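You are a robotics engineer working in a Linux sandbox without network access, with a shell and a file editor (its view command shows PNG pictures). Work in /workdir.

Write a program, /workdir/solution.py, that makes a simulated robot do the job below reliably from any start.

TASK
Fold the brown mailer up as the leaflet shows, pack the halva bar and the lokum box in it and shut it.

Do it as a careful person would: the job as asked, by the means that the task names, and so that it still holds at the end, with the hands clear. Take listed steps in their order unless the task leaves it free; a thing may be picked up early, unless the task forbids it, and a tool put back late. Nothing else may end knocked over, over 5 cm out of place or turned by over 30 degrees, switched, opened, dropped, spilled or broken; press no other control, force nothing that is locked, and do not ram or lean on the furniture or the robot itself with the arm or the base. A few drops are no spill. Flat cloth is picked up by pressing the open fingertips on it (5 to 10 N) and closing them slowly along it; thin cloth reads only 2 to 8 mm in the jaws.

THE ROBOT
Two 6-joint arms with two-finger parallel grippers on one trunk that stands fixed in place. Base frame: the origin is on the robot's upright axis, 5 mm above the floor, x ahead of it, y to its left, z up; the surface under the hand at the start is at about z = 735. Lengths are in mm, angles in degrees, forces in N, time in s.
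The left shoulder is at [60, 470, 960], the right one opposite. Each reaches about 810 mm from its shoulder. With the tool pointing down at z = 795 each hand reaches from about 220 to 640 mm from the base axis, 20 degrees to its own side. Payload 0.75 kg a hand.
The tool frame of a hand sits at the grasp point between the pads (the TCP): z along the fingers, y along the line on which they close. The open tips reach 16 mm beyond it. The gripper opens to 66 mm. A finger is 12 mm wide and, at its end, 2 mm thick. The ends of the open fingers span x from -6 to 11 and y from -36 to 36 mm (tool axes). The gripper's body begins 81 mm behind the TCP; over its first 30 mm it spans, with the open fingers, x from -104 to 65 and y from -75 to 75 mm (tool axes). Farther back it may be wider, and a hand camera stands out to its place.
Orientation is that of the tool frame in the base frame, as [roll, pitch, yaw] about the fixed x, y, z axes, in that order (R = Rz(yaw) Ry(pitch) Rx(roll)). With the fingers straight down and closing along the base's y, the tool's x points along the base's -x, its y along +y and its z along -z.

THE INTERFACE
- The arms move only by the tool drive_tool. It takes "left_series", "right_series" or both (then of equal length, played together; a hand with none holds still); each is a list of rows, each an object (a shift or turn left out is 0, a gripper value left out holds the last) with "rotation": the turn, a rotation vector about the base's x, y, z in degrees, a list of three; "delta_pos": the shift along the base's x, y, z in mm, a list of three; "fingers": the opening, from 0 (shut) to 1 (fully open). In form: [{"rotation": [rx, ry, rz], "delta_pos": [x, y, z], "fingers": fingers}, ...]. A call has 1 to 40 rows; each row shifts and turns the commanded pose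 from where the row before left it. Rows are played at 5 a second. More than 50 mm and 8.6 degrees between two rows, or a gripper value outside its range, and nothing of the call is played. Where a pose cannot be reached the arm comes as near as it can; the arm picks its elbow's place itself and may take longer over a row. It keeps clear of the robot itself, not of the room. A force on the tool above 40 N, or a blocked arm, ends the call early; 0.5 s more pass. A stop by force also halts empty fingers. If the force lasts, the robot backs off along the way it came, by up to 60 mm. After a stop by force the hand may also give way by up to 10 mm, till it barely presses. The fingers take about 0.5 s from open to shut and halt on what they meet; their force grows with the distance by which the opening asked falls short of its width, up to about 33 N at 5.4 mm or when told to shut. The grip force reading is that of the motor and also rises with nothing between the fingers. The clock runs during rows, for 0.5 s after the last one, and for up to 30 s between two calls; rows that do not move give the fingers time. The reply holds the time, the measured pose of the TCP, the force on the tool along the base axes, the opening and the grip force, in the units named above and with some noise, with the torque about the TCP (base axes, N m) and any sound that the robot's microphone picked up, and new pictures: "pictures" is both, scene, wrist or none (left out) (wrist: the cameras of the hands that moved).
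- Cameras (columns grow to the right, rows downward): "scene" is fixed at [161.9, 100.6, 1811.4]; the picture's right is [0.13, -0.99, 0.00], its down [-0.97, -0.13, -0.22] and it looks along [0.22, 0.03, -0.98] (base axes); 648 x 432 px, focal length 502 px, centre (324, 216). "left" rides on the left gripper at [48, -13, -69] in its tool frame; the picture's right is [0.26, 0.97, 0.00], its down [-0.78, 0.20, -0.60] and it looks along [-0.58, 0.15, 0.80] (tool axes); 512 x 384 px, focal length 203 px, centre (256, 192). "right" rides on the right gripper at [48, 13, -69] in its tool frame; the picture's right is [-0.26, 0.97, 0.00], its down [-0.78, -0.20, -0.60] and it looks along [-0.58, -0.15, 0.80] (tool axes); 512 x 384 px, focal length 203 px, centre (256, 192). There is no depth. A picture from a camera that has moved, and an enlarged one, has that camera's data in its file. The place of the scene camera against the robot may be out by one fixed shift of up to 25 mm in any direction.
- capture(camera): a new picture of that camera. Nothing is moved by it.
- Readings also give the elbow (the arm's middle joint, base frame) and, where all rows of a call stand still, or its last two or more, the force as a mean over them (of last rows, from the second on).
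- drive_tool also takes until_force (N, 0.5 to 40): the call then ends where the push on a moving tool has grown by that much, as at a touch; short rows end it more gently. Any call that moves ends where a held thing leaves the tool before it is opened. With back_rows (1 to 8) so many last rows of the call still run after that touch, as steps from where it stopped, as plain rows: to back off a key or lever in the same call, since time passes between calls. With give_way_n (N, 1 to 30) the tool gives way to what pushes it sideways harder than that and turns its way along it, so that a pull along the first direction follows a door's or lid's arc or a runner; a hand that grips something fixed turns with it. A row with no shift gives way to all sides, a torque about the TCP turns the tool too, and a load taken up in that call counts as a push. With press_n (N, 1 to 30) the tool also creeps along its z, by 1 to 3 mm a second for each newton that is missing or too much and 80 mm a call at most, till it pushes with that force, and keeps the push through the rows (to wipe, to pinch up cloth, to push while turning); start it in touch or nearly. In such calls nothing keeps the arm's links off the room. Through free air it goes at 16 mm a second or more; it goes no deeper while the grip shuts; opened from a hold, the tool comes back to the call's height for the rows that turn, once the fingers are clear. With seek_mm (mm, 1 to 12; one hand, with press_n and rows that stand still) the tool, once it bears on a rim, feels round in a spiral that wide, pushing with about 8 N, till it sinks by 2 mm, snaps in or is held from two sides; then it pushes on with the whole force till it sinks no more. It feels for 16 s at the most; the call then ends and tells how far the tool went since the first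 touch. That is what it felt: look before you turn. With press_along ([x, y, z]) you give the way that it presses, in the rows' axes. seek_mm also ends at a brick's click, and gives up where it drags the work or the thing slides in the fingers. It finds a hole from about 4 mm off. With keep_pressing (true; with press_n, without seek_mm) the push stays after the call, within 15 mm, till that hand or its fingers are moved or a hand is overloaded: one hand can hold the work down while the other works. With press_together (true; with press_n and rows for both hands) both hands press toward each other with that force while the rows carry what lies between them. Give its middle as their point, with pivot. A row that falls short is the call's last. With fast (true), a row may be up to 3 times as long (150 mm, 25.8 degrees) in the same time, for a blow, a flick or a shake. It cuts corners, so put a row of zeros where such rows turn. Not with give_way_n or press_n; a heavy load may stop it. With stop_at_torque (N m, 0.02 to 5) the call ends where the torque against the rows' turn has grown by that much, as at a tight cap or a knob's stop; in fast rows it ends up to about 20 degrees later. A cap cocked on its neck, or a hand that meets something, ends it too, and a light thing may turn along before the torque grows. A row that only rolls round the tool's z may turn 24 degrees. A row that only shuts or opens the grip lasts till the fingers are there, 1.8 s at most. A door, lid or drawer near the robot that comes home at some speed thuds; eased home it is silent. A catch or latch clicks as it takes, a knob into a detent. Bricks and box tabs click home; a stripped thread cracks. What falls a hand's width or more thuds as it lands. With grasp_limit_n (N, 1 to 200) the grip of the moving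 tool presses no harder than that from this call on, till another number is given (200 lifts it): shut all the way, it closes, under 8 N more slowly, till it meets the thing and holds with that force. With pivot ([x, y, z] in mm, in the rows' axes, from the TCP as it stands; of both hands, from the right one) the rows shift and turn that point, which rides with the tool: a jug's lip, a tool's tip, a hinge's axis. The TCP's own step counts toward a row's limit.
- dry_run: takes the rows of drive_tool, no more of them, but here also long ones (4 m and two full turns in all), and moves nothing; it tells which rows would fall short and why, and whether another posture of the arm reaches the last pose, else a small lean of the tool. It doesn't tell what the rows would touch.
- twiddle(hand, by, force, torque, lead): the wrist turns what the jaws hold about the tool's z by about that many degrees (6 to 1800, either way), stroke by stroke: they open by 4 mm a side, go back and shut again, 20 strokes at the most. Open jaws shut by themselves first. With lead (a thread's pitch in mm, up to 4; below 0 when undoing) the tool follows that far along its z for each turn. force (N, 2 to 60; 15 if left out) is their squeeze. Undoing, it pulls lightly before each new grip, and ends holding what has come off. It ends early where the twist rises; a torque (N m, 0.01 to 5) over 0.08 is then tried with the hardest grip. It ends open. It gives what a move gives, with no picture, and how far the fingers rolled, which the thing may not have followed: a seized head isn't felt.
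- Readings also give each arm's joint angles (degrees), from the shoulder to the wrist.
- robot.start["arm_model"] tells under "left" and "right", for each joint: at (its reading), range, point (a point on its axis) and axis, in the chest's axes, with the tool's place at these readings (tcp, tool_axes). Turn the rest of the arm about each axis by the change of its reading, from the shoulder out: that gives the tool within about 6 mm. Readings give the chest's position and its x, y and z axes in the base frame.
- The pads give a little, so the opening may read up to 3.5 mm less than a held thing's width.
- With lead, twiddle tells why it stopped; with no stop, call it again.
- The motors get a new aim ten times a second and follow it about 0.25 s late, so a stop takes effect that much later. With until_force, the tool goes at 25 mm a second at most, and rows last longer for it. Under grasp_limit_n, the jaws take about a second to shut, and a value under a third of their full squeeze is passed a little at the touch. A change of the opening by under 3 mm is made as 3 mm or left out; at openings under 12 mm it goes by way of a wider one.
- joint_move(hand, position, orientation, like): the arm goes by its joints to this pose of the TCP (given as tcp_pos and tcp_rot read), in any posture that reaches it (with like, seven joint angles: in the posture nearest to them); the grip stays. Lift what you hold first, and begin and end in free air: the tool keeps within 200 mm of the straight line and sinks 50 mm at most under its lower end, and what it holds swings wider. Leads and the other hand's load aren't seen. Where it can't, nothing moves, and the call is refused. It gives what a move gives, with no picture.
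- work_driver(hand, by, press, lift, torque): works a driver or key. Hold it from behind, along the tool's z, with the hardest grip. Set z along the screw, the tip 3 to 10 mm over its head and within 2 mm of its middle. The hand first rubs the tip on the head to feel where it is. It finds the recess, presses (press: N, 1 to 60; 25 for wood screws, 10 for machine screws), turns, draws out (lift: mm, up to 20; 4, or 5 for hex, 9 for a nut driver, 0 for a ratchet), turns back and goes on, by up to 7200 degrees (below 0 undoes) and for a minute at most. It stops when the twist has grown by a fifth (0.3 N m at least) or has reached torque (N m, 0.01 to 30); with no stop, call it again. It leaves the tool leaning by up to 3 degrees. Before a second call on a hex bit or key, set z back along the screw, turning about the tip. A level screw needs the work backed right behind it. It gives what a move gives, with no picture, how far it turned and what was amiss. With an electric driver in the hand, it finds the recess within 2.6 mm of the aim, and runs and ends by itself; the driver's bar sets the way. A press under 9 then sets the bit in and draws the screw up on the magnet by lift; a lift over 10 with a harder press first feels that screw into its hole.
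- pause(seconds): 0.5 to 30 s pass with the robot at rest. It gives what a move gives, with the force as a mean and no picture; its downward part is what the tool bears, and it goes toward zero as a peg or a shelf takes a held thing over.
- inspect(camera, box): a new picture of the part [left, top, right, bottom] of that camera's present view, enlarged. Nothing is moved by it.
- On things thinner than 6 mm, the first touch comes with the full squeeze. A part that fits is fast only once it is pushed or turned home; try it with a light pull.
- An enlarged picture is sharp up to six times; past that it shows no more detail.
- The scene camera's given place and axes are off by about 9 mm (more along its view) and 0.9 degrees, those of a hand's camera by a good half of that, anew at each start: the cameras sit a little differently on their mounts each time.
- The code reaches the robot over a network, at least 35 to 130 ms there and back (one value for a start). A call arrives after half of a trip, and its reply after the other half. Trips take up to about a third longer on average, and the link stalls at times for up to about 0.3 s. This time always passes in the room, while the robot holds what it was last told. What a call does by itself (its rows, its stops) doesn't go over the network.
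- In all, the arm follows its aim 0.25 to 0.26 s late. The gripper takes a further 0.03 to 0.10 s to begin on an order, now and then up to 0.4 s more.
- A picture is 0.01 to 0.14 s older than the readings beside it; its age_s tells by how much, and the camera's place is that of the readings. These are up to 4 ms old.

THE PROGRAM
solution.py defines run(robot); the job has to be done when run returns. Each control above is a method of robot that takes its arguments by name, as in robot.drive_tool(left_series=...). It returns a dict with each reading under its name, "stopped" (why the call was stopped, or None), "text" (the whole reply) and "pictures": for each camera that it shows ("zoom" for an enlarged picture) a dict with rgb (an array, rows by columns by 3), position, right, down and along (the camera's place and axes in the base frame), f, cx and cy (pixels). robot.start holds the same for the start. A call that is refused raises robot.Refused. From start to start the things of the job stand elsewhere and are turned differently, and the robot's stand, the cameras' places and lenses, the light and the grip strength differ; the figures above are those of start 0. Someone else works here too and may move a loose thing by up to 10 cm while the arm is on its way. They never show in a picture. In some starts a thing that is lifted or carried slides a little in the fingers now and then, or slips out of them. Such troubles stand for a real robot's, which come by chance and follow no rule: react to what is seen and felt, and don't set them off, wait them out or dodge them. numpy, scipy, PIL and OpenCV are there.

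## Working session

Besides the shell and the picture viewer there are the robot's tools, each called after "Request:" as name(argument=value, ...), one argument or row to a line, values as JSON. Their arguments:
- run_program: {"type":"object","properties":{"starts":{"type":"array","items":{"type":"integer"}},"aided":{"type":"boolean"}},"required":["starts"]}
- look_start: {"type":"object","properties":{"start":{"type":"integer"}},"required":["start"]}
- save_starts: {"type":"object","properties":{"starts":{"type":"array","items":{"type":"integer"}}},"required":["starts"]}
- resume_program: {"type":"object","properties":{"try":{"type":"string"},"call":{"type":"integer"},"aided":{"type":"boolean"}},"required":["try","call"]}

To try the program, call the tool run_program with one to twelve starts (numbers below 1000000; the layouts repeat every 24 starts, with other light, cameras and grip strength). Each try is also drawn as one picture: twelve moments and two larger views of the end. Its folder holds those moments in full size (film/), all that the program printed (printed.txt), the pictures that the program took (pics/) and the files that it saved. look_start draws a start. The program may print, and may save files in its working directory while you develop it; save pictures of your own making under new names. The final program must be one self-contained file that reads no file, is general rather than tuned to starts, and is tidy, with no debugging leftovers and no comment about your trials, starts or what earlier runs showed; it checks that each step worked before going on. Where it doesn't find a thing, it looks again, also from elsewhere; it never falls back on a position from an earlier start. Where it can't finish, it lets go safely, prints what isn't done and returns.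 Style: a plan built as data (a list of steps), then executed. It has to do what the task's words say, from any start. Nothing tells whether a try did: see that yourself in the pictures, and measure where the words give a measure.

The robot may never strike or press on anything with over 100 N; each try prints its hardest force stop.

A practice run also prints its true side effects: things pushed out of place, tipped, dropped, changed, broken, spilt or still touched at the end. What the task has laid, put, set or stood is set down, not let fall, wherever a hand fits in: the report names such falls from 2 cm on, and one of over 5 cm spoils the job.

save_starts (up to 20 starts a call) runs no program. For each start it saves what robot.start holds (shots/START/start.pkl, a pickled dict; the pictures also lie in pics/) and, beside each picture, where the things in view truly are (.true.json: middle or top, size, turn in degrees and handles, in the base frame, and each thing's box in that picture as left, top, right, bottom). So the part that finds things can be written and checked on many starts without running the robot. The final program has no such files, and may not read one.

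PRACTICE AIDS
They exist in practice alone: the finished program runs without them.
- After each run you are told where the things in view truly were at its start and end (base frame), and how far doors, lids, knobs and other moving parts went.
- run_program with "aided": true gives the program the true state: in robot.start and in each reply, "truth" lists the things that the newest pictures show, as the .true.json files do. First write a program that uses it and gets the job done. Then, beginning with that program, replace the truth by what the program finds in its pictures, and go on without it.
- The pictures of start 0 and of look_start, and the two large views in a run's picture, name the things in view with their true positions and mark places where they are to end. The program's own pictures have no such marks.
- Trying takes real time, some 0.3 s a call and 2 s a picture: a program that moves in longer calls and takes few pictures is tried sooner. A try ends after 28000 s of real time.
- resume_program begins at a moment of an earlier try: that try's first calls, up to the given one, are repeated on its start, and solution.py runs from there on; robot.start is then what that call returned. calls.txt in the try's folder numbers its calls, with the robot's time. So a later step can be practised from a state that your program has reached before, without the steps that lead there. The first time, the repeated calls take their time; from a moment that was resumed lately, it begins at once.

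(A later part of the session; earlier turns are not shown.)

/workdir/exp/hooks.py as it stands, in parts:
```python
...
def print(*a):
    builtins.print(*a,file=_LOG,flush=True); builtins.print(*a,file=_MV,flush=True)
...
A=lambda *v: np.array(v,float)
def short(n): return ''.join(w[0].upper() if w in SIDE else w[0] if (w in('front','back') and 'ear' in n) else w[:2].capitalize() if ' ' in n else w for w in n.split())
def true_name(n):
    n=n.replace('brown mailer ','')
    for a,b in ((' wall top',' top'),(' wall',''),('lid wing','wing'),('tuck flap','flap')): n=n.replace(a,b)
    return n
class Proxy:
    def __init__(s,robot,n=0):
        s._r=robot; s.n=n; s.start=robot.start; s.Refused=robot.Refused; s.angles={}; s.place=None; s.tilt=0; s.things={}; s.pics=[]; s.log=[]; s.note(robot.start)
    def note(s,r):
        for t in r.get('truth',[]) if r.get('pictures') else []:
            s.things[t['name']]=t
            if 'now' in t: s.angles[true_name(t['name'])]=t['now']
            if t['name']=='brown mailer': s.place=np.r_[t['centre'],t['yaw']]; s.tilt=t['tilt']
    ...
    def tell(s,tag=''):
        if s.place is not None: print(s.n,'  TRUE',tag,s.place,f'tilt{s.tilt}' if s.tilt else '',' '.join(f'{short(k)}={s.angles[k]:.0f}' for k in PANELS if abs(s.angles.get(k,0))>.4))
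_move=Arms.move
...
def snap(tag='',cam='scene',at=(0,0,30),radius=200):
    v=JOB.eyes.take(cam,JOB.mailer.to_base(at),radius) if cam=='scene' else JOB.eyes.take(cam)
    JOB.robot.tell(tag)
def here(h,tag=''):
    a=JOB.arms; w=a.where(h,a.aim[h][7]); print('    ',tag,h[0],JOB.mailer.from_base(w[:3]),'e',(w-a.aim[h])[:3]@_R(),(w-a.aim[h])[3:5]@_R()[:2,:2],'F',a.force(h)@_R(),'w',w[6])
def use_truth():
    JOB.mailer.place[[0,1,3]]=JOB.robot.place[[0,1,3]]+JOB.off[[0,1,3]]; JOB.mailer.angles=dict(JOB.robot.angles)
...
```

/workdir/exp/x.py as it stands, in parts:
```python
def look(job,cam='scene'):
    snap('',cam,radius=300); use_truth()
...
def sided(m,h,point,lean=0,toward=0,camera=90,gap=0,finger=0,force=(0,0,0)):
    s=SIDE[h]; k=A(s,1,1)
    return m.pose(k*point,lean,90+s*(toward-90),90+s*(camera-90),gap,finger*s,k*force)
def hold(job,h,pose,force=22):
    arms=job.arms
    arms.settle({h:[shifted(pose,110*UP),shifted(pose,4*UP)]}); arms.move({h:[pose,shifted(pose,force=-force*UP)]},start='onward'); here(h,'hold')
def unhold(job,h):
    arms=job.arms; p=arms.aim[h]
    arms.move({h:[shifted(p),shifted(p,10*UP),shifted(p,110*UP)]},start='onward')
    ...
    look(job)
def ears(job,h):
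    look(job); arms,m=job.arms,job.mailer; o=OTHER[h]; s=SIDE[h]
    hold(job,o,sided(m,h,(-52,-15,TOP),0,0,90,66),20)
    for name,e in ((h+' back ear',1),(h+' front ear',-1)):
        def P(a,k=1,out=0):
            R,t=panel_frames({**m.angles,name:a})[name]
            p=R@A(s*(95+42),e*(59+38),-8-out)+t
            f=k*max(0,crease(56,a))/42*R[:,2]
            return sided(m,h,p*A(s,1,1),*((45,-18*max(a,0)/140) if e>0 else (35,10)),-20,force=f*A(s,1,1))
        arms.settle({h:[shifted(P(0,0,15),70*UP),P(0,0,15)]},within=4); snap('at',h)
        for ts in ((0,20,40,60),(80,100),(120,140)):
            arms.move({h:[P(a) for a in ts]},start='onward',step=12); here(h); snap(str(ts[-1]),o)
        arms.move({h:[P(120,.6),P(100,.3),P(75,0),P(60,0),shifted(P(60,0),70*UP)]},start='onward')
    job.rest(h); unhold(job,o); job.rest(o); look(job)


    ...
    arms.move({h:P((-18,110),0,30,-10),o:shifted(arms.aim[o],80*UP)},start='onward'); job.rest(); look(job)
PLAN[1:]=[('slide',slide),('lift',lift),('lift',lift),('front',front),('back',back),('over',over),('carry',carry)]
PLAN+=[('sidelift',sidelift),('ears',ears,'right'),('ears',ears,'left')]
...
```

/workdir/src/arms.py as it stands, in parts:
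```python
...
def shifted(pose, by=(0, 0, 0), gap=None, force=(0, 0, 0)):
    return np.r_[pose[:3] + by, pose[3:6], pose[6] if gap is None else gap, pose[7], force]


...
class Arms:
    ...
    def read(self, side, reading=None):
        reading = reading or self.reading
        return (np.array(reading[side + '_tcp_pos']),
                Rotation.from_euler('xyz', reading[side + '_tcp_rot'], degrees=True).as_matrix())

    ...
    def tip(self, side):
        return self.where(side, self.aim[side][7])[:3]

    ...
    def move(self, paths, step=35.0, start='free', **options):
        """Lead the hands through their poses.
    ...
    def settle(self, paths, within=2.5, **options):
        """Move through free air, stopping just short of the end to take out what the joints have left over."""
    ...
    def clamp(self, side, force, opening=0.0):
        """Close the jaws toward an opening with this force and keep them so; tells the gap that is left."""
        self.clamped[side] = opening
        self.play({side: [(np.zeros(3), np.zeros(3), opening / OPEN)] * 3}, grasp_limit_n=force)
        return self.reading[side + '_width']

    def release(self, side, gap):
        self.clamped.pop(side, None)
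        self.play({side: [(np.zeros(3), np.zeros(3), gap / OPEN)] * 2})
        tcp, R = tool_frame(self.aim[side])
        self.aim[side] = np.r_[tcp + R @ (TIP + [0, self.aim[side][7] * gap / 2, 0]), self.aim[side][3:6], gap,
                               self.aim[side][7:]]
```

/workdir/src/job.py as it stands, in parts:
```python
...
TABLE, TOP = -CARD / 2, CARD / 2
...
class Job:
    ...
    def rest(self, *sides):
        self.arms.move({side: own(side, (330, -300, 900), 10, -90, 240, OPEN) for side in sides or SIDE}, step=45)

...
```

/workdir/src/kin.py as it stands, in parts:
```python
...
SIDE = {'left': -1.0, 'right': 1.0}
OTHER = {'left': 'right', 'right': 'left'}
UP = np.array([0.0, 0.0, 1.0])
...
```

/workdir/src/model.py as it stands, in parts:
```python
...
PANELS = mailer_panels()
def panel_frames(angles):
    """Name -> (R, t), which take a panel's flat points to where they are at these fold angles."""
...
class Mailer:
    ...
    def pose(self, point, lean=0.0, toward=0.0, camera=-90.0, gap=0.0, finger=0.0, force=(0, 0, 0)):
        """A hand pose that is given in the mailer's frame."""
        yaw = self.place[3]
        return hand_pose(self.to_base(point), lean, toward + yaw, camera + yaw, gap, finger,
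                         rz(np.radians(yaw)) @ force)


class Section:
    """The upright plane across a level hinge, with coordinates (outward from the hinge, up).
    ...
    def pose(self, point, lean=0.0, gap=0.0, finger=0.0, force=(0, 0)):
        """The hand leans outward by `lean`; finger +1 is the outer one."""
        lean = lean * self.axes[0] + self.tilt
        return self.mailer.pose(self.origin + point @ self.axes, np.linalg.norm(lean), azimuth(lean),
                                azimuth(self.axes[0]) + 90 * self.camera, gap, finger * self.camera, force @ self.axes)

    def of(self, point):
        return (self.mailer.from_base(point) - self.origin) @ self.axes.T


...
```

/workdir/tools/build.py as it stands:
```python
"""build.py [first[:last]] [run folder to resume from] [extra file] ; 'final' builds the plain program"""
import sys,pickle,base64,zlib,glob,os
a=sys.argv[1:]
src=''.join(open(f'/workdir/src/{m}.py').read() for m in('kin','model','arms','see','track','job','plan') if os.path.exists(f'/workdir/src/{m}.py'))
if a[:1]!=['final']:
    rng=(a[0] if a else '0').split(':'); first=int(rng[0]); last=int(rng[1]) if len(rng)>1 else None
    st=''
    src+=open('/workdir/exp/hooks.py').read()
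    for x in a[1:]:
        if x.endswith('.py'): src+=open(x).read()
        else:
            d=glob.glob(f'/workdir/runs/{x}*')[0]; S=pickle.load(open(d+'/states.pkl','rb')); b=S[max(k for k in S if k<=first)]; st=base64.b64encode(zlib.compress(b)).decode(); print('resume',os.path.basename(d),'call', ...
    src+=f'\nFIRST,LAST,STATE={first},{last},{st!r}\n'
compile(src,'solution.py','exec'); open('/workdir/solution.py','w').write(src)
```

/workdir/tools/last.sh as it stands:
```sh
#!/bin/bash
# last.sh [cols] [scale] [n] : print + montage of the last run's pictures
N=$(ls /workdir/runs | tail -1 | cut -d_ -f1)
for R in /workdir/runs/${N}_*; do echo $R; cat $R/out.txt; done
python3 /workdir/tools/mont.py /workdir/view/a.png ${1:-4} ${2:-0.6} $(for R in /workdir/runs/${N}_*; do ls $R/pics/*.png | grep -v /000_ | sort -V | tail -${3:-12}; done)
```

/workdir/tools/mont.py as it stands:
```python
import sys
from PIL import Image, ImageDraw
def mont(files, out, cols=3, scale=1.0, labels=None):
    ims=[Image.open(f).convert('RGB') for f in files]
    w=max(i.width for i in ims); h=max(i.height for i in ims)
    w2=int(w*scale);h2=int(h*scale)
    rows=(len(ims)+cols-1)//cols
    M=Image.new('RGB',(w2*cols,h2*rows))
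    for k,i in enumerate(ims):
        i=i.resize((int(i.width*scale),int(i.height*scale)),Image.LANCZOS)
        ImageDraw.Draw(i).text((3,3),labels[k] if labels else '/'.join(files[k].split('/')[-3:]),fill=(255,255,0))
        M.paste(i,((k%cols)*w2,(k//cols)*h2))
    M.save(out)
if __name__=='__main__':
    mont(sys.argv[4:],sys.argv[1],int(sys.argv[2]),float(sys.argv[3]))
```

View /workdir/view/a.png

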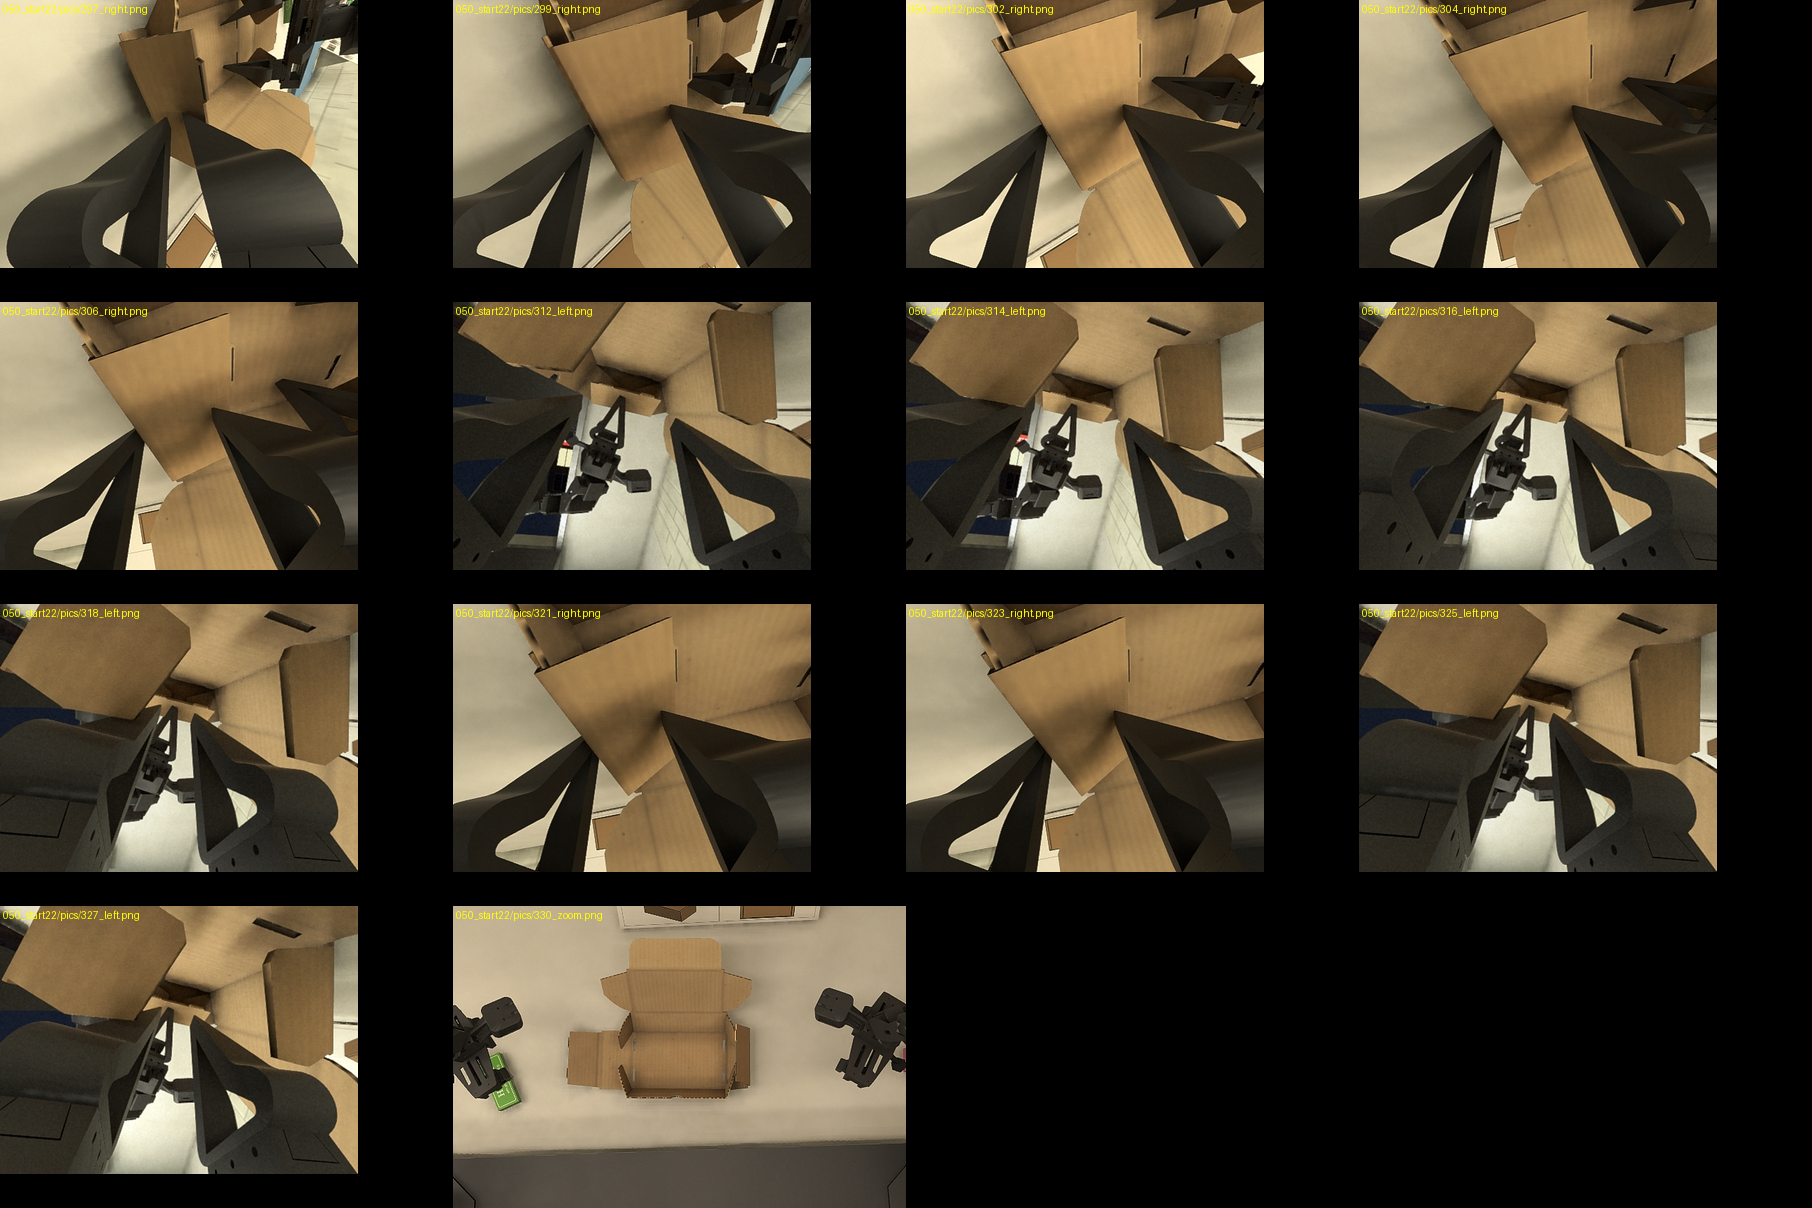

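```bash
cd /workdir
python3 - <<'E'
s=open('exp/x.py').read()
i=s.index('def ears'); j=s.index('PLAN[1:]')
s=s[:i]+'''def ears(job,h,top):
    look(job); arms,m=job.arms,job.mailer; o=OTHER[h]; s=SIDE[h]
    hold(job,o,sided(m,h,(-38,-5,TOP+1.5),20,180,0,50),16)
    for wall,e,w in (('back',1,78),('front',-1,82)):
        name=f'{h} {wall} ear'
        def P(a,k=1,out=0):
            R,t=panel_frames({wall:np.interp(a,(0,50),(m[wall],w)),name:a})[name]
            p=R@A(s*(95+38),e*(59+34),-8-out)+t
            f=k*min(1,a/30)*1.6*R[:,2]
            return sided(m,h,p*A(s,1,1),*((45,-18*max(a,0)/140) if e>0 else (35,10)),-20,force=f*A(s,1,1))
        arms.settle({h:[shifted(P(0,0,12),70*UP),P(0,0,12)]},within=4)
        arms.move({h:[P(a) for a in np.linspace(0,top,7)]},start='onward',step=15); snap(str(top),h)
        arms.move({h:[P(top-25,.5),P(top-50,0),P(top/2-10,0),shifted(P(top/2-10,0),70*UP)]},start='onward')
    unhold(job,o); job.rest()
def W(m,h,p,l,g,t=0,f=(0,0)): return Section(m,h+' outer',-SIDE[h],-3,t).pose(A(*p),l,g,-1,f)
def upright(job,o):
    look(job); arms,m=job.arms,job.mailer
    def E(z,g=66,f=0,x=70,l=62): return sided(m,o,(x,0,z),l,0,0,g,force=(0,0,-f))
    arms.settle({o:[E(110),E(72)]}); snap('over',o)
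    for p in (E(56,66,3),E(50,45,5),E(42,22,12)):
        arms.move({o:p},start='onward',step=8); here(o); snap('',o)
def roll(job,h):
    arms,m=job.arms,job.mailer; o=OTHER[h]; s=SIDE[h]; use_truth()
    P=lambda *a: W(m,h,*a)
    arms.settle({h:[P((140,90),48,0),P((135,8),48,0)]})
    for path in ([P((112,8),48,0),P((85,56),48,0),P((50,89),45,10,-3,(-1,0))],[P((4,100),40,35,-5,(-1,0)),P((-35,91),35,55,-5,(-1,-1))],[P((-46,69),22,52,-6,(0,-1)),P((-40,48),8,44,-8,(0,-1))]):
        arms.move({h:path},start='onward',step=15); here(h); snap('',o)
def home(job,h):
    arms,m=job.arms,job.mailer; o=OTHER[h]; P=lambda *a: W(m,h,*a)
    for path in ([P((-27,33),0,30,-10,(0,-1))],[P((-18,26),0,21,-10,(0,-1))],[P((-10,22),0,12,-10,(0,-2))]):
        arms.move({h:path},start='onward',step=6); here(h); snap('',o)
    print(arms.clamp(h,20)); snap('',o)
    arms.move({h:P((-10,18),0,12,-10,(0,-15))},start='onward',step=6); here(h); snap('',h)
    arms.release(h,30); snap('',o)
    arms.move({h:P((-18,110),0,30,-10),o:shifted(arms.aim[o],80*UP)},start='onward'); job.rest(); look(job)
'''+s[j:s.index('PLAN+=')]+"PLAN+=[('sidelift',sidelift),('ears',ears,'left',135),('ears',ears,'right',103),('upright',upright,'left'),('roll',roll,'right'),('home',home,'right')]\n"
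open('exp/x.py','w').write(s)
E
python3 tools/build.py 9:14 045 exp/x.py
```

```text
resume 045_start22 call 181
```

Request:
resume_program(
  try="045_start22",
  call=181,
  aided=true,
)

```text
start 22: the program ran to its end; ended at 484 s after 70 calls; force stops 0; side effects: none; picture: runs/051_start22/film.png
truly, at the start (base frame, mm): brown mailer middle [330.0, -123.0, 743.0], turned -112.0 degrees; halva bar middle [325.0, 365.0, 750.0], turned 23.0 degrees; brown mailer inside top [333.0, -125.0, 744.0], turned -112.0 degrees; lokum box middle [337.0, -503.0, 751.0], turned -94.0 degrees; brown mailer left outer wall middle [378.0, -4.0, 743.0], turned to -0.0 degrees (shut 90.0, open 0.0); brown mailer left wall top middle [391.0, 28.0, 743.0], turned to 0.0 degrees (shut 90.0, open 0.0); brown mailer left front ear middle [294.0, 22.0, 743.0], turned to -0.0 degrees (shut 90.0, open 0.0); brown mailer left inner wall middle [404.0, 59.0, 743.0], turned to 0.0 degrees (shut 90.0, open 0.0); brown mailer right lid wing middle [453.0, -292.0, 743.0], turned to 0.0 degrees (shut 90.0, open 0.0); brown mailer right back ear middle [365.0, -269.0, 743.0], turned to 0.0 degrees (shut 90.0, open 0.0); brown mailer left back ear middle [457.0, -44.0, 743.0], turned to 0.0 degrees (shut 90.0, open 0.0); brown mailer right outer wall middle [281.0, -242.0, 743.0], turned to -0.0 degrees (shut 90.0, open 0.0); brown mailer right wall top middle [268.0, -274.0, 743.0], turned to 0.0 degrees (shut 90.0, open 0.0); brown mailer lid middle [494.0, -190.0, 743.0], turned to -0.0 degrees (shut 90.0, open 0.0); brown mailer front wall middle [247.0, -89.0, 743.0], turned to 0.0 degrees (shut 90.0, open 0.0); brown mailer back wall middle [413.0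, -157.0, 743.0], turned to -0.0 degrees (shut 90.0, open 0.0)
truly, at the end (base frame, mm): brown mailer middle [367.0, 5.0, 743.0], turned -85.0 degrees; halva bar middle [325.0, 365.0, 750.0], turned 23.0 degrees; brown mailer inside top [371.0, 5.0, 744.0], turned -85.0 degrees; lokum box middle [337.0, -503.0, 751.0], turned -94.0 degrees; brown mailer left inner wall middle [352.0, 198.0, 757.0], turned to 25.3 degrees (shut 90.0, open 0.0); brown mailer right inner wall middle [382.0, -178.0, 767.0], turned to 55.3 degrees (shut 90.0, open 0.0); brown mailer left wall top middle [354.0, 167.0, 743.0], turned to 0.0 degrees (shut 90.0, open 0.0); brown mailer left lid wing middle [453.0, 122.0, 857.0], turned to 0.7 degrees (shut 90.0, open 0.0); brown mailer right wall top middle [380.0, -157.0, 743.0], turned to -0.6 degrees (shut 90.0, open 0.0); brown mailer right front ear middle [325.0, -115.0, 775.0], turned to 34.4 degrees (shut 90.0, open 0.0); brown mailer left front ear middle [312.0, 113.0, 776.0], turned to 49.6 degrees (shut 90.0, open 0.0); brown mailer left back ear middle [404.0, 115.0, 778.0], turned to 63.7 degrees (shut 90.0, open 0.0); brown mailer left outer wall middle [357.0, 134.0, 743.0], turned to 0.7 degrees (shut 90.0, open 0.0); brown mailer right lid wing middle [471.0, -96.0, 857.0], turned to 1.2 degrees (shut 90.0, open 0.0); brown mailer right outer wall middle [378.0, -123.0, 743.0], turned to 0.1 degrees (shut 90.0, open 0.0); brown mailer right back ear middle [425.0, -103.0, 777.0], turned to 49.4 degrees (shut 90.0, open 0.0)
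truly, parts that move: brown mailer left outer wall turns from 90 (shut) to 0 (open) degrees: -0 at the start, -0 to 5.1 on the way, 0.7 at the end; brown mailer left wall top turns from 90 (shut) to 0 (open) degrees: 0 at the start, 0 to 0 on the way, 0 at the end; brown mailer left front ear turns from 90 (shut) to 0 (open) degrees: -0 at the start, -1 to 125.7 on the way, 49.6 at the end; brown mailer left inner wall turns from 90 (shut) to 0 (open) degrees: 0 at the start, 0 to 25.5 on the way, 25.3 at the end; brown mailer right lid wing turns from 90 (shut) to 0 (open) degrees: 0 at the start, 0 to 1.2 on the way, 1.2 at the end; brown mailer right back ear turns from 90 (shut) to 0 (open) degrees: 0 at the start, -5.4 to 99.4 on the way, 49.4 at the end; brown mailer left back ear turns from 90 (shut) to 0 (open) degrees: 0 at the start, -2.6 to 124.2 on the way, 63.7 at the end; brown mailer right outer wall turns from 90 (shut) to 0 (open) degrees: -0 at the start, -0 to 3.1 on the way, 0.1 at the end
```

```bash
cd /workdir; tools/last.sh 5 0.6 14 | sed 's/ lid=2 flap=-39//; s/ [LR]Wi=1//g'
```

```text
/workdir/runs/051_start22
== 9 ears (call 182, 364.6 s)
183   TRUE  [359.  -2. 743. -90.]  front=75 back=67 LfEa=-1 LbEa=-3 LIn=26 RfEa=-1 RbEa=-3 RIn=27
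     hold r [37.5 -6.9  2.4] e [-0.5 -1.9 -0.6] [-0. -0.] F [ 1.7 -1.  15.3] w 50.7
190   TRUE 135 [359.  -2. 743. -90.]  front=75 back=63 LfEa=-1 LbEa=124 LIn=26 RfEa=-1 RbEa=-2 RIn=27
195   TRUE 135 [359.  -2. 743. -90.]  front=68 back=63 LfEa=126 LbEa=64 LIn=26 RfEa=-1 RbEa=-2 RIn=27
== 10 ears (call 198, 405.1 s)
199   TRUE  [359.  -2. 743. -90.]  front=68 back=63 LfEa=64 LbEa=64 LIn=26 RfEa=-1 RbEa=-2 RIn=27
     hold l [-37.7  -3.6   3.3] e [0.3 1.4 0.3] [-0.  -0.2] F [-4.  -2.3 19.4] w 51.0
208   TRUE 103 [357.  -2. 743. -91.]  front=68 back=71 LfEa=64 LbEa=64 LIn=26 RfEa=-1 RbEa=99 RIn=27
215   TRUE 103 [366.   2. 743. -86.]  front=78 back=70 LfEa=64 LbEa=63 LIn=26 RfEa=92 RbEa=49 RIn=26
== 11 upright (call 218, 447.1 s)
219   TRUE  [365.   2. 743. -86.]  front=78 back=70 LfEa=64 LbEa=63 LIn=25 RfEa=46 RbEa=49 RIn=26
222   TRUE over [365.   2. 743. -86.]  front=76 back=70 lid=1 flap=-39 LfEa=64 LbEa=63 LIn=25 RfEa=46 RbEa=49 RIn=26
      l [-69.3   0.5  57.1] e [0.7 0.5 1.1] [-0.4  0.1] F [-5.9 -4.3  9.4] w 65.9
224   TRUE  [365.   2. 743. -86.]  front=77 back=69 lid=1 flap=-39 LfEa=66 LbEa=64 LIn=25 RfEa=46 RbEa=49 RIn=26
      l [-67.6   1.9  54.4] e [2.4 1.9 4.4] [-0.7 -0.1] F [-6.1 -4.5 13.2] w 44.6
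226   TRUE  [365.   2. 743. -86.]  front=86 back=72 lid=1 flap=-39 LfEa=66 LbEa=65 LIn=25 RfEa=46 RbEa=49 RIn=26
      l [-66.3   1.1  50.5] e [3.7 1.1 8.5] [-1.   0.1] F [-8.8 -7.6 27.4] w 22.9
228   TRUE  [365.   2. 743. -86.]  front=93 back=76 lid=1 flap=-39 LfEa=65 LbEa=64 LIn=25 RfEa=46 RbEa=49 RIn=26
== 12 roll (call 228, 455.6 s)
      r [148.8  -4.3  86.9] e [ 0.6 -1.3 -2.1] [0.5 0.3] F [ 3.4 -0.5 -4.9] w 8.3
232   TRUE  [366.   2. 751. -86.] tilt5 front=90 back=76 lid=1 flap=-39 LfEa=66 LbEa=70 LOu=5 LIn=25 RfEa=46 RbEa=49 ROu=3 RTo=10 RIn=83
      r [60.1 -6.8 89.4] e [-3.1 -3.8 -1.6] [0.6 0.3] F [ 4.7 -6.3  1.8] w 55.5
234   TRUE  [369.   4. 744. -84.] tilt1 front=91 back=76 lid=1 flap=-39 LfEa=62 LbEa=69 LOu=2 LIn=25 RfEa=46 RbEa=49 ROu=1 RTo=-1 RIn=56
      r [58.4 -6.  45.3] e [ 0.2 -3.  -2.7] [0.5 0.3] F [ 7.6 -5.5  1.8] w 43.6
236   TRUE  [369.   4. 744. -84.] tilt1 front=91 back=76 lid=1 flap=-39 LfEa=62 LbEa=69 LOu=2 LIn=25 RfEa=46 RbEa=49 ROu=1 RTo=-1 RIn=56
== 13 home (call 236, 469.3 s)
      r [70.4 -5.8 31. ] e [-0.8 -2.8 -2. ] [0.4 0.3] F [ 7.2 -4.7  1.3] w 30.4
238   TRUE  [369.   4. 744. -84.] tilt1 front=91 back=76 lid=1 flap=-39 LfEa=62 LbEa=69 LOu=2 LIn=25 RfEa=46 RbEa=49 ROu=1 RTo=-1 RIn=56
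      r [78.1 -6.5 24.4] e [-2.1 -3.5 -1.6] [0.4 0.2] F [-1.9  0.4  2.8] w 21.4
240   TRUE  [369.   4. 744. -84.] tilt1 front=91 back=76 lid=1 flap=-39 LfEa=62 LbEa=69 LOu=2 LIn=25 RfEa=44 RbEa=49 ROu=1 RTo=-1 RIn=56
      r [88.5 -4.7 18.8] e [ 0.3 -1.7 -3.2] [ 0.5 -0.1] F [-1.6  0.7  3.3] w 11.7
242   TRUE  [369.   4. 744. -84.] tilt1 front=91 back=76 lid=1 flap=-39 LfEa=62 LbEa=69 LOu=2 LIn=25 RfEa=41 RbEa=49 ROu=1 RTo=-1 RIn=56
0.0
244   TRUE  [369.   4. 744. -84.] tilt1 front=91 back=76 lid=1 flap=-39 LfEa=62 LbEa=69 LOu=2 LIn=25 RfEa=41 RbEa=49 ROu=1 RTo=-1 RIn=56
      r [103.2  -8.7   3.7] e [ 15.   -5.7 -14.3] [-0.9  1.3] F [-1.3  1.5  6.9] w 0.0
246   TRUE  [369.   4. 743. -84.]  front=92 back=77 lid=1 flap=-39 LfEa=60 LbEa=67 LOu=1 LIn=25 RfEa=22 RbEa=49 ROu=1 RTo=-1 RIn=56
248   TRUE  [369.   4. 743. -84.]  front=92 back=77 lid=1 flap=-39 LfEa=60 LbEa=67 LOu=1 LIn=25 RfEa=21 RbEa=49 ROu=1 RTo=-1 RIn=56
251   TRUE  [367.   5. 743. -85.]  front=92 back=77 lid=1 flap=-39 LfEa=50 LbEa=64 LOu=1 LIn=25 RfEa=34 RbEa=49 RTo=-1 RIn=55
end 251 483.4
```

View /workdir/view/a.png

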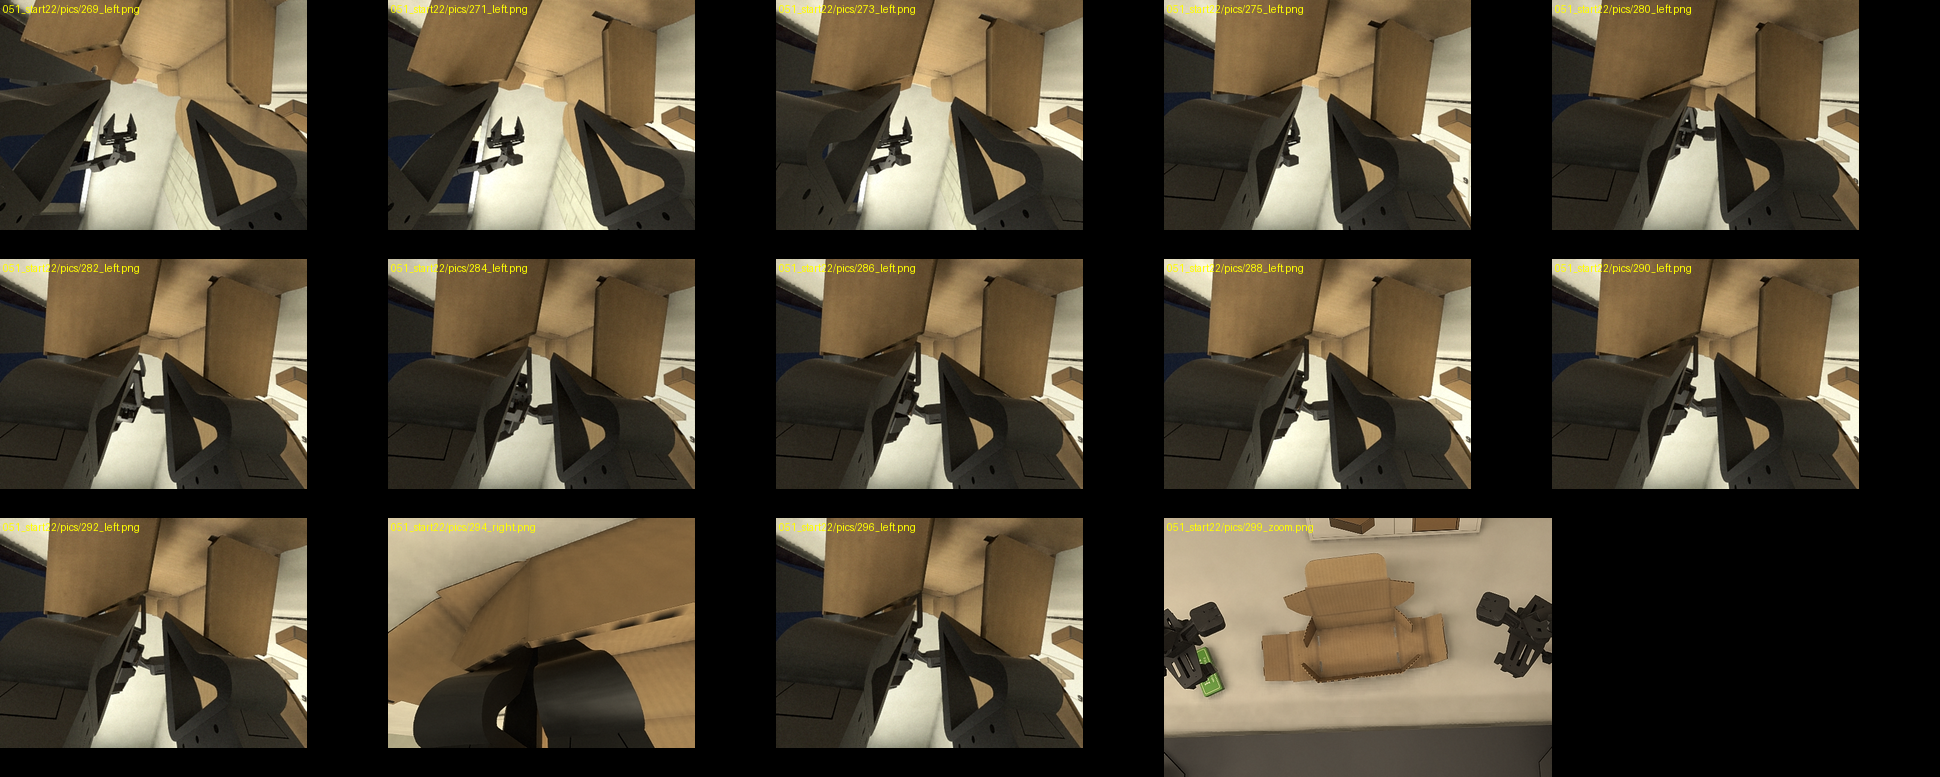

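```bash
cd /workdir
python3 - <<'E'
s=open('exp/hooks.py').read()
s=s.replace("""        for t in r.get('truth',[]) if r.get('pictures') else []:
""","""        if r.get('pictures'): s.fresh={true_name(t['name']) for t in r.get('truth',[])}
        for t in r.get('truth',[]) if r.get('pictures') else []:
""").replace("s.things={};","s.things={}; s.fresh=set(); s.told={};")
i=s.index("        if s.place is not None: print"); j=s.index('_move=')
s=s[:i]+"""        if s.place is None: return
        new={k:f'{s.angles[k]:.0f}'+'?'*(k not in s.fresh) for k in PANELS if k in s.angles}
        print(s.n,'  TRUE',tag,s.place,f'tilt{s.tilt}' if s.tilt else '',' '.join(f'{short(k)}={v}' for k,v in new.items() if k in('front','back') or abs(s.angles[k]-s.told.get(k,0))>1.6 or (tag=='' and abs(s.angles[k])>3)))
        s.told.update({k:v for k,v in s.angles.items() if abs(v-s.told.get(k,0))>1.6})
"""+s[j:]
open('exp/hooks.py','w').write(s)
s=open('exp/x.py').read()
i=s.index('def upright'); j=s.index('PLAN[1:]')
s=s[:i]+'''def roll(job,h):
    look(job); arms,m=job.arms,job.mailer; o=OTHER[h]; s=SIDE[h]
    hold(job,o,sided(m,h,(-38,-5,TOP+1.5),20,180,0,66),21)
    P=lambda *a: W(m,h,*a)
    arms.settle({h:[P((140,90),48,0),P((135,8),48,0)]})
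    for path in ([P((112,8),48,0),P((85,56),48,0),P((50,89),45,10,-3,(-1,0))],[P((4,100),40,35,-5,(-1,0)),P((-35,91),35,55,-5,(-1,-1))],[P((-46,69),22,52,-6,(0,-1))]):
        arms.move({h:path},start='onward',step=15); here(h); snap('.')
def home(job,h):
    arms,m=job.arms,job.mailer; o=OTHER[h]; P=lambda *a: W(m,h,*a)
    arms.move({h:P((-40,48),8,44,-8,(0,-1))},start='onward',step=8); here(h); snap('.')
    S=Section(m,h+' outer',1)
    for k in range(5):
        g=arms.clamp(h,20); z=S.of(arms.tip(h))[1]
        arms.move({h:P((2-g,z-2),2,g,-10,(0,-12))},start='onward',step=6); here(h); snap('.'); snap('.',h)
        g=arms.reading[h+'_width']; z=S.of(arms.tip(h))[1]
        arms.move({h:P((2-g,z+2),2,g,-10,(0,0))},start='onward',step=6); arms.release(h,g+4)
'''+s[j:s.index('PLAN+=')]+"PLAN+=[('sidelift',sidelift),('ears',ears,'left',135),('ears',ears,'right',103),('roll',roll,'right'),('home',home,'right')]\n"
s=s.replace("20,180,0,50),16)","20,180,0,66),21)")
open('exp/x.py','w').write(s)
E
python3 tools/build.py 11:14 051 exp/x.py
```

```text
resume 051_start22 call 218
```

Request:
resume_program(
  try="051_start22",
  call=218,
  aided=true,
)

```text
start 22: the program ran to its end; ended at 503 s after 45 calls; force stops 0; side effects: sweet box is still touched; sweet box right inner is still touched; picture: runs/052_start22/film.png
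truly, at the start (base frame, mm): brown mailer middle [330.0, -123.0, 743.0], turned -112.0 degrees; halva bar middle [325.0, 365.0, 750.0], turned 23.0 degrees; brown mailer inside top [333.0, -125.0, 744.0], turned -112.0 degrees; lokum box middle [337.0, -503.0, 751.0], turned -94.0 degrees; brown mailer left outer wall middle [378.0, -4.0, 743.0], turned to -0.0 degrees (shut 90.0, open 0.0); brown mailer left wall top middle [391.0, 28.0, 743.0], turned to 0.0 degrees (shut 90.0, open 0.0); brown mailer left front ear middle [294.0, 22.0, 743.0], turned to -0.0 degrees (shut 90.0, open 0.0); brown mailer left inner wall middle [404.0, 59.0, 743.0], turned to 0.0 degrees (shut 90.0, open 0.0); brown mailer right lid wing middle [453.0, -292.0, 743.0], turned to 0.0 degrees (shut 90.0, open 0.0); brown mailer right back ear middle [365.0, -269.0, 743.0], turned to 0.0 degrees (shut 90.0, open 0.0); brown mailer left back ear middle [457.0, -44.0, 743.0], turned to 0.0 degrees (shut 90.0, open 0.0); brown mailer right outer wall middle [281.0, -242.0, 743.0], turned to -0.0 degrees (shut 90.0, open 0.0); brown mailer right wall top middle [268.0, -274.0, 743.0], turned to 0.0 degrees (shut 90.0, open 0.0); brown mailer lid middle [494.0, -190.0, 743.0], turned to -0.0 degrees (shut 90.0, open 0.0); brown mailer front wall middle [247.0, -89.0, 743.0], turned to 0.0 degrees (shut 90.0, open 0.0); brown mailer back wall middle [413.0, -157.0, 743.0], turned to -0.0 degrees (shut 90.0, open 0.0)
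truly, at the end (base frame, mm): brown mailer middle [365.0, 2.0, 743.0], turned -86.0 degrees; halva bar middle [325.0, 365.0, 750.0], turned 23.0 degrees; brown mailer inside top [369.0, 2.0, 744.0], turned -86.0 degrees; lokum box middle [337.0, -503.0, 751.0], turned -94.0 degrees; brown mailer right inner wall middle [373.0, -100.0, 815.0], turned to 86.6 degrees (shut 90.0, open 0.0); brown mailer right wall top middle [375.0, -126.0, 800.0], turned to 7.7 degrees (shut 90.0, open 0.0); brown mailer right outer wall middle [374.0, -111.0, 770.0], turned to 61.8 degrees (shut 90.0, open 0.0); brown mailer right front ear middle [321.0, -105.0, 781.0], turned to 72.9 degrees (shut 90.0, open 0.0); brown mailer left front ear middle [304.0, 104.0, 780.0], turned to 63.9 degrees (shut 90.0, open 0.0); brown mailer front wall middle [291.0, -4.0, 769.0], turned to 59.5 degrees (shut 90.0, open 0.0); brown mailer right back ear middle [430.0, -97.0, 781.0], turned to 70.6 degrees (shut 90.0, open 0.0); brown mailer left outer wall middle [356.0, 130.0, 743.0], turned to 0.0 degrees (shut 90.0, open 0.0); brown mailer left back ear middle [415.0, 112.0, 780.0], turned to 63.4 degrees (shut 90.0, open 0.0); brown mailer back wall middle [442.0, 7.0, 767.0], turned to 53.4 degrees (shut 90.0, open 0.0); brown mailer left wall top middle [353.0, 164.0, 743.0], turned to -0.0 degrees (shut 90.0, open 0.0); brown mailer right lid wing middle [502.0, -98.0, 840.0], turned to 1.2 degrees (shut 90.0, open 0.0)
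truly, parts that move: brown mailer left outer wall turns from 90 (shut) to 0 (open) degrees: -0 at the start, -0 to 0.1 on the way, 0 at the end; brown mailer left wall top turns from 90 (shut) to 0 (open) degrees: 0 at the start, 0 to 0 on the way, -0 at the end; brown mailer left front ear turns from 90 (shut) to 0 (open) degrees: -0 at the start, -1 to 125.7 on the way, 63.9 at the end; brown mailer left inner wall turns from 90 (shut) to 0 (open) degrees: 0 at the start, 0 to 25.5 on the way, 25.3 at the end; brown mailer right lid wing turns from 90 (shut) to 0 (open) degrees: 0 at the start, 0 to 1.2 on the way, 1.2 at the end; brown mailer right back ear turns from 90 (shut) to 0 (open) degrees: 0 at the start, -5.4 to 123.6 on the way, 70.6 at the end; brown mailer left back ear turns from 90 (shut) to 0 (open) degrees: 0 at the start, -2.6 to 124.2 on the way, 63.4 at the end; brown mailer right outer wall turns from 90 (shut) to 0 (open) degrees: -0 at the start, -0 to 91.7 on the way, 61.8 at the end
```

```bash
cd /workdir; tools/last.sh 4 0.75 4
```

```text
/workdir/runs/052_start22
== 11 roll (call 219, 447.1 s)
220   TRUE  [365.   2. 743. -86.]  front=78? back=70? lid=2? flap=-39? LfEa=64 LbEa=63 LIn=25 RfEa=46 RbEa=49 RIn=26
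     hold l [-37.6  -4.7   3. ] e [ 0.4  0.3 -0. ] [ 0.  -0.1] F [ 4.   3.  22.3] w 65.7
      r [149.1  -4.6  86.9] e [ 0.9 -1.6 -2.1] [0.4 0.3] F [ 3.1 -0.1 -5.1] w 9.4
227   TRUE . [365.   2. 743. -86.]  front=62 back=63 RfEa=54 RbEa=54 ROu=36 RTo=10 RIn=51
      r [ 54.1  -4.6 105.9] e [-9.1 -1.6 14.9] [ 2.1 -0.2] F [ 7.6 -7.2 15.9] w 53.6
229   TRUE . [365.   2. 743. -86.]  front=59 back=51 RfEa=71 RbEa=82 ROu=60 RIn=89
      r [33.8 -5.  94.8] e [-18.4  -2.   25.8] [ 3.5 -1. ] F [ 3.7 -7.7 20.7] w 53.3
231   TRUE . [365.   2. 743. -86.]  front=59 back=51 RfEa=79 RbEa=97 ROu=72
== 12 home (call 231, 471.0 s)
      r [34.1 -4.4 79.5] e [-24.1  -1.4  31.5] [ 4.7 -2.1] F [ 2.7 -6.4 23.4] w 42.2
233   TRUE . [365.   2. 743. -86.]  front=59 back=52 RfEa=82 RbEa=105 ROu=77
      r [92.2 -3.5 71.8] e [-8.  -0.5 10.5] [ 1.8 -0.6] F [-4.1  2.8 14.8] w 0.0
236   TRUE . [365.   2. 743. -86.]  front=60 back=53 RfEa=74 RbEa=89 ROu=64 RIn=92
237   TRUE . [365.   2. 743. -86.]  front=60 back=53
      r [98.5 -4.5 74. ] e [-1.7 -1.5  1.7] [ 0.5 -0. ] F [ 3.4 -0.1 10.3] w 0.0
242   TRUE . [365.   2. 743. -86.]  front=60 back=54 RfEa=71 RbEa=76 ROu=59 RTo=9 RIn=91
243   TRUE . [365.   2. 743. -86.]  front=60 back=54
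      r [97.9 -5.1 74.8] e [-2.3 -2.1  1.4] [0.6 0.2] F [ 1.   1.2 13.1] w 0.0
248   TRUE . [365.   2. 743. -86.]  front=60 back=54
249   TRUE . [365.   2. 743. -86.]  front=60 back=54
      r [98.  -5.8 75.4] e [-2.2 -2.8  1.4] [0.5 0.3] F [-1.3  1.8 12.1] w 0.0
254   TRUE . [365.   2. 743. -86.]  front=60 back=54 RbEa=73
255   TRUE . [365.   2. 743. -86.]  front=60 back=54
      r [98.7 -5.8 76.1] e [-1.5 -2.8  1.2] [0.4 0.3] F [ 3.3 -0.5 11.4] w 0.0
260   TRUE . [365.   2. 743. -86.]  front=60 back=54 RbEa=70 RIn=88
261   TRUE . [365.   2. 743. -86.]  front=60 back=54
end 263 502.6
```

View /workdir/view/a.png

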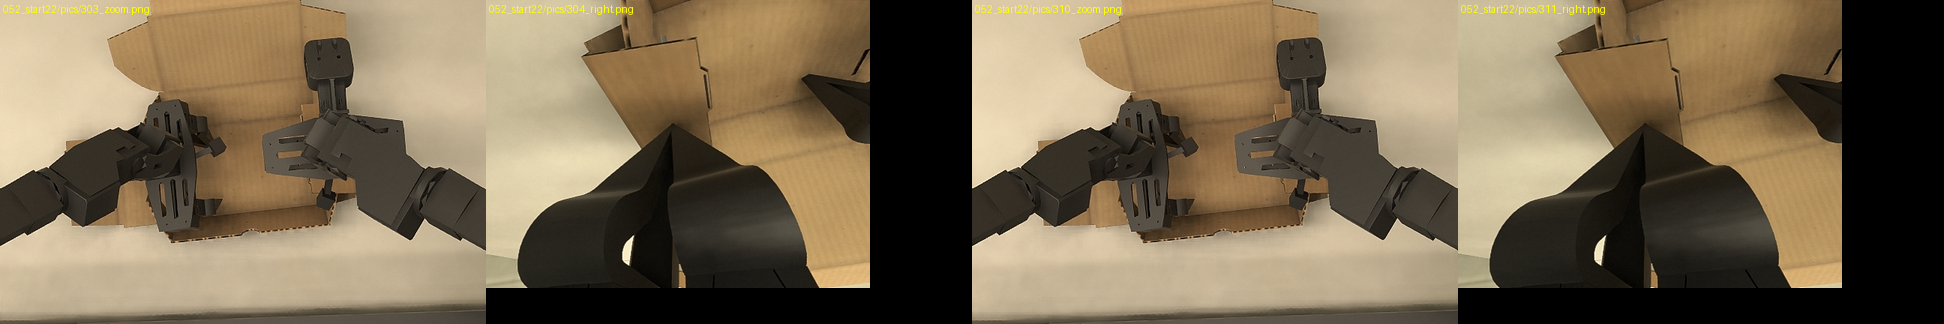

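```bash
cd /workdir; cp exp/x.py exp/x_52.py; python3 - <<'E'
s=open('exp/x.py').read()
s=s.replace("""snap(str(top),h)
""","""snap(str(top))
        for wait in ((0,10,30,90) if e>0 else (0,0,0,0,0,0)):
            for w in range(0,wait,30): arms.reading=job.robot.pause(seconds=min(30,wait))
            snap(f'held {wait}')
            arms.move({h:[P(top-25,.5),P(top-50,0),P(50,0)]},start='onward'); snap('rest')
            arms.move({h:[P(a) for a in np.linspace(60,top,4)]},start='onward',step=15)
""").replace("for w in range(0,wait,30)","for _ in range(0,wait,30)").replace("'left',135","'left',142")
open('exp/t.py','w').write(s)
E
python3 tools/build.py 9:10 045 exp/t.py
```

```text
resume 045_start22 call 181
```

Request:
resume_program(
  try="045_start22",
  call=181,
  aided=true,
)

```text
start 22: the program ran to its end; ended at 589 s after 65 calls; force stops 0; side effects: none; picture: runs/053_start22/film.png
truly, at the start (base frame, mm): brown mailer middle [330.0, -123.0, 743.0], turned -112.0 degrees; halva bar middle [325.0, 365.0, 750.0], turned 23.0 degrees; brown mailer inside top [333.0, -125.0, 744.0], turned -112.0 degrees; lokum box middle [337.0, -503.0, 751.0], turned -94.0 degrees; brown mailer left outer wall middle [378.0, -4.0, 743.0], turned to -0.0 degrees (shut 90.0, open 0.0); brown mailer left wall top middle [391.0, 28.0, 743.0], turned to 0.0 degrees (shut 90.0, open 0.0); brown mailer left front ear middle [294.0, 22.0, 743.0], turned to -0.0 degrees (shut 90.0, open 0.0); brown mailer left inner wall middle [404.0, 59.0, 743.0], turned to 0.0 degrees (shut 90.0, open 0.0); brown mailer right lid wing middle [453.0, -292.0, 743.0], turned to 0.0 degrees (shut 90.0, open 0.0); brown mailer right back ear middle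 [365.0, -269.0, 743.0], turned to 0.0 degrees (shut 90.0, open 0.0); brown mailer left back ear middle [457.0, -44.0, 743.0], turned to 0.0 degrees (shut 90.0, open 0.0); brown mailer right outer wall middle [281.0, -242.0, 743.0], turned to -0.0 degrees (shut 90.0, open 0.0); brown mailer right wall top middle [268.0, -274.0, 743.0], turned to 0.0 degrees (shut 90.0, open 0.0); brown mailer lid middle [494.0, -190.0, 743.0], turned to -0.0 degrees (shut 90.0, open 0.0); brown mailer front wall middle [247.0, -89.0, 743.0], turned to 0.0 degrees (shut 90.0, open 0.0); brown mailer back wall middle [413.0, -157.0, 743.0], turned to -0.0 degrees (shut 90.0, open 0.0)
truly, at the end (base frame, mm): brown mailer middle [360.0, -1.0, 743.0], turned -90.0 degrees; halva bar middle [325.0, 365.0, 750.0], turned 23.0 degrees; brown mailer inside top [364.0, -1.0, 744.0], turned -90.0 degrees; lokum box middle [337.0, -503.0, 751.0], turned -94.0 degrees; brown mailer left inner wall middle [358.0, 192.0, 756.0], turned to 25.5 degrees (shut 90.0, open 0.0); brown mailer right inner wall middle [361.0, -194.0, 756.0], turned to 26.7 degrees (shut 90.0, open 0.0); brown mailer left wall top middle [359.0, 162.0, 743.0], turned to -0.0 degrees (shut 90.0, open 0.0); brown mailer right wall top middle [361.0, -164.0, 743.0], turned to -0.0 degrees (shut 90.0, open 0.0); brown mailer right front ear middle [290.0, -122.0, 769.0], turned to -0.9 degrees (shut 90.0, open 0.0); brown mailer left front ear middle [312.0, 99.0, 780.0], turned to 77.5 degrees (shut 90.0, open 0.0); brown mailer left outer wall middle [359.0, 128.0, 743.0], turned to 0.0 degrees (shut 90.0, open 0.0); brown mailer left lid wing middle [474.0, 110.0, 848.0], turned to 0.7 degrees (shut 90.0, open 0.0);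 brown mailer right lid wing middle [476.0, -109.0, 848.0], turned to 1.2 degrees (shut 90.0, open 0.0); brown mailer right outer wall middle [361.0, -130.0, 743.0], turned to 0.0 degrees (shut 90.0, open 0.0); brown mailer left back ear middle [410.0, 100.0, 781.0], turned to 78.4 degrees (shut 90.0, open 0.0); brown mailer right back ear middle [435.0, -121.0, 768.0], turned to -2.5 degrees (shut 90.0, open 0.0)
truly, parts that move: brown mailer left outer wall turns from 90 (shut) to 0 (open) degrees: -0 at the start, -0 to -0 on the way, 0 at the end; brown mailer left wall top turns from 90 (shut) to 0 (open) degrees: 0 at the start, 0 to 0 on the way, -0 at the end; brown mailer left front ear turns from 90 (shut) to 0 (open) degrees: -0 at the start, -2.1 to 134 on the way, 77.5 at the end; brown mailer left inner wall turns from 90 (shut) to 0 (open) degrees: 0 at the start, 0 to 25.5 on the way, 25.5 at the end; brown mailer right lid wing turns from 90 (shut) to 0 (open) degrees: 0 at the start, 0 to 1.2 on the way, 1.2 at the end; brown mailer right back ear turns from 90 (shut) to 0 (open) degrees: 0 at the start, -2.6 to 0 on the way, -2.5 at the end; brown mailer left back ear turns from 90 (shut) to 0 (open) degrees: 0 at the start, -2.6 to 131.9 on the way, 78.4 at the end; brown mailer right outer wall turns from 90 (shut) to 0 (open) degrees: -0 at the start, -0 to -0 on the way, 0 at the end
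```

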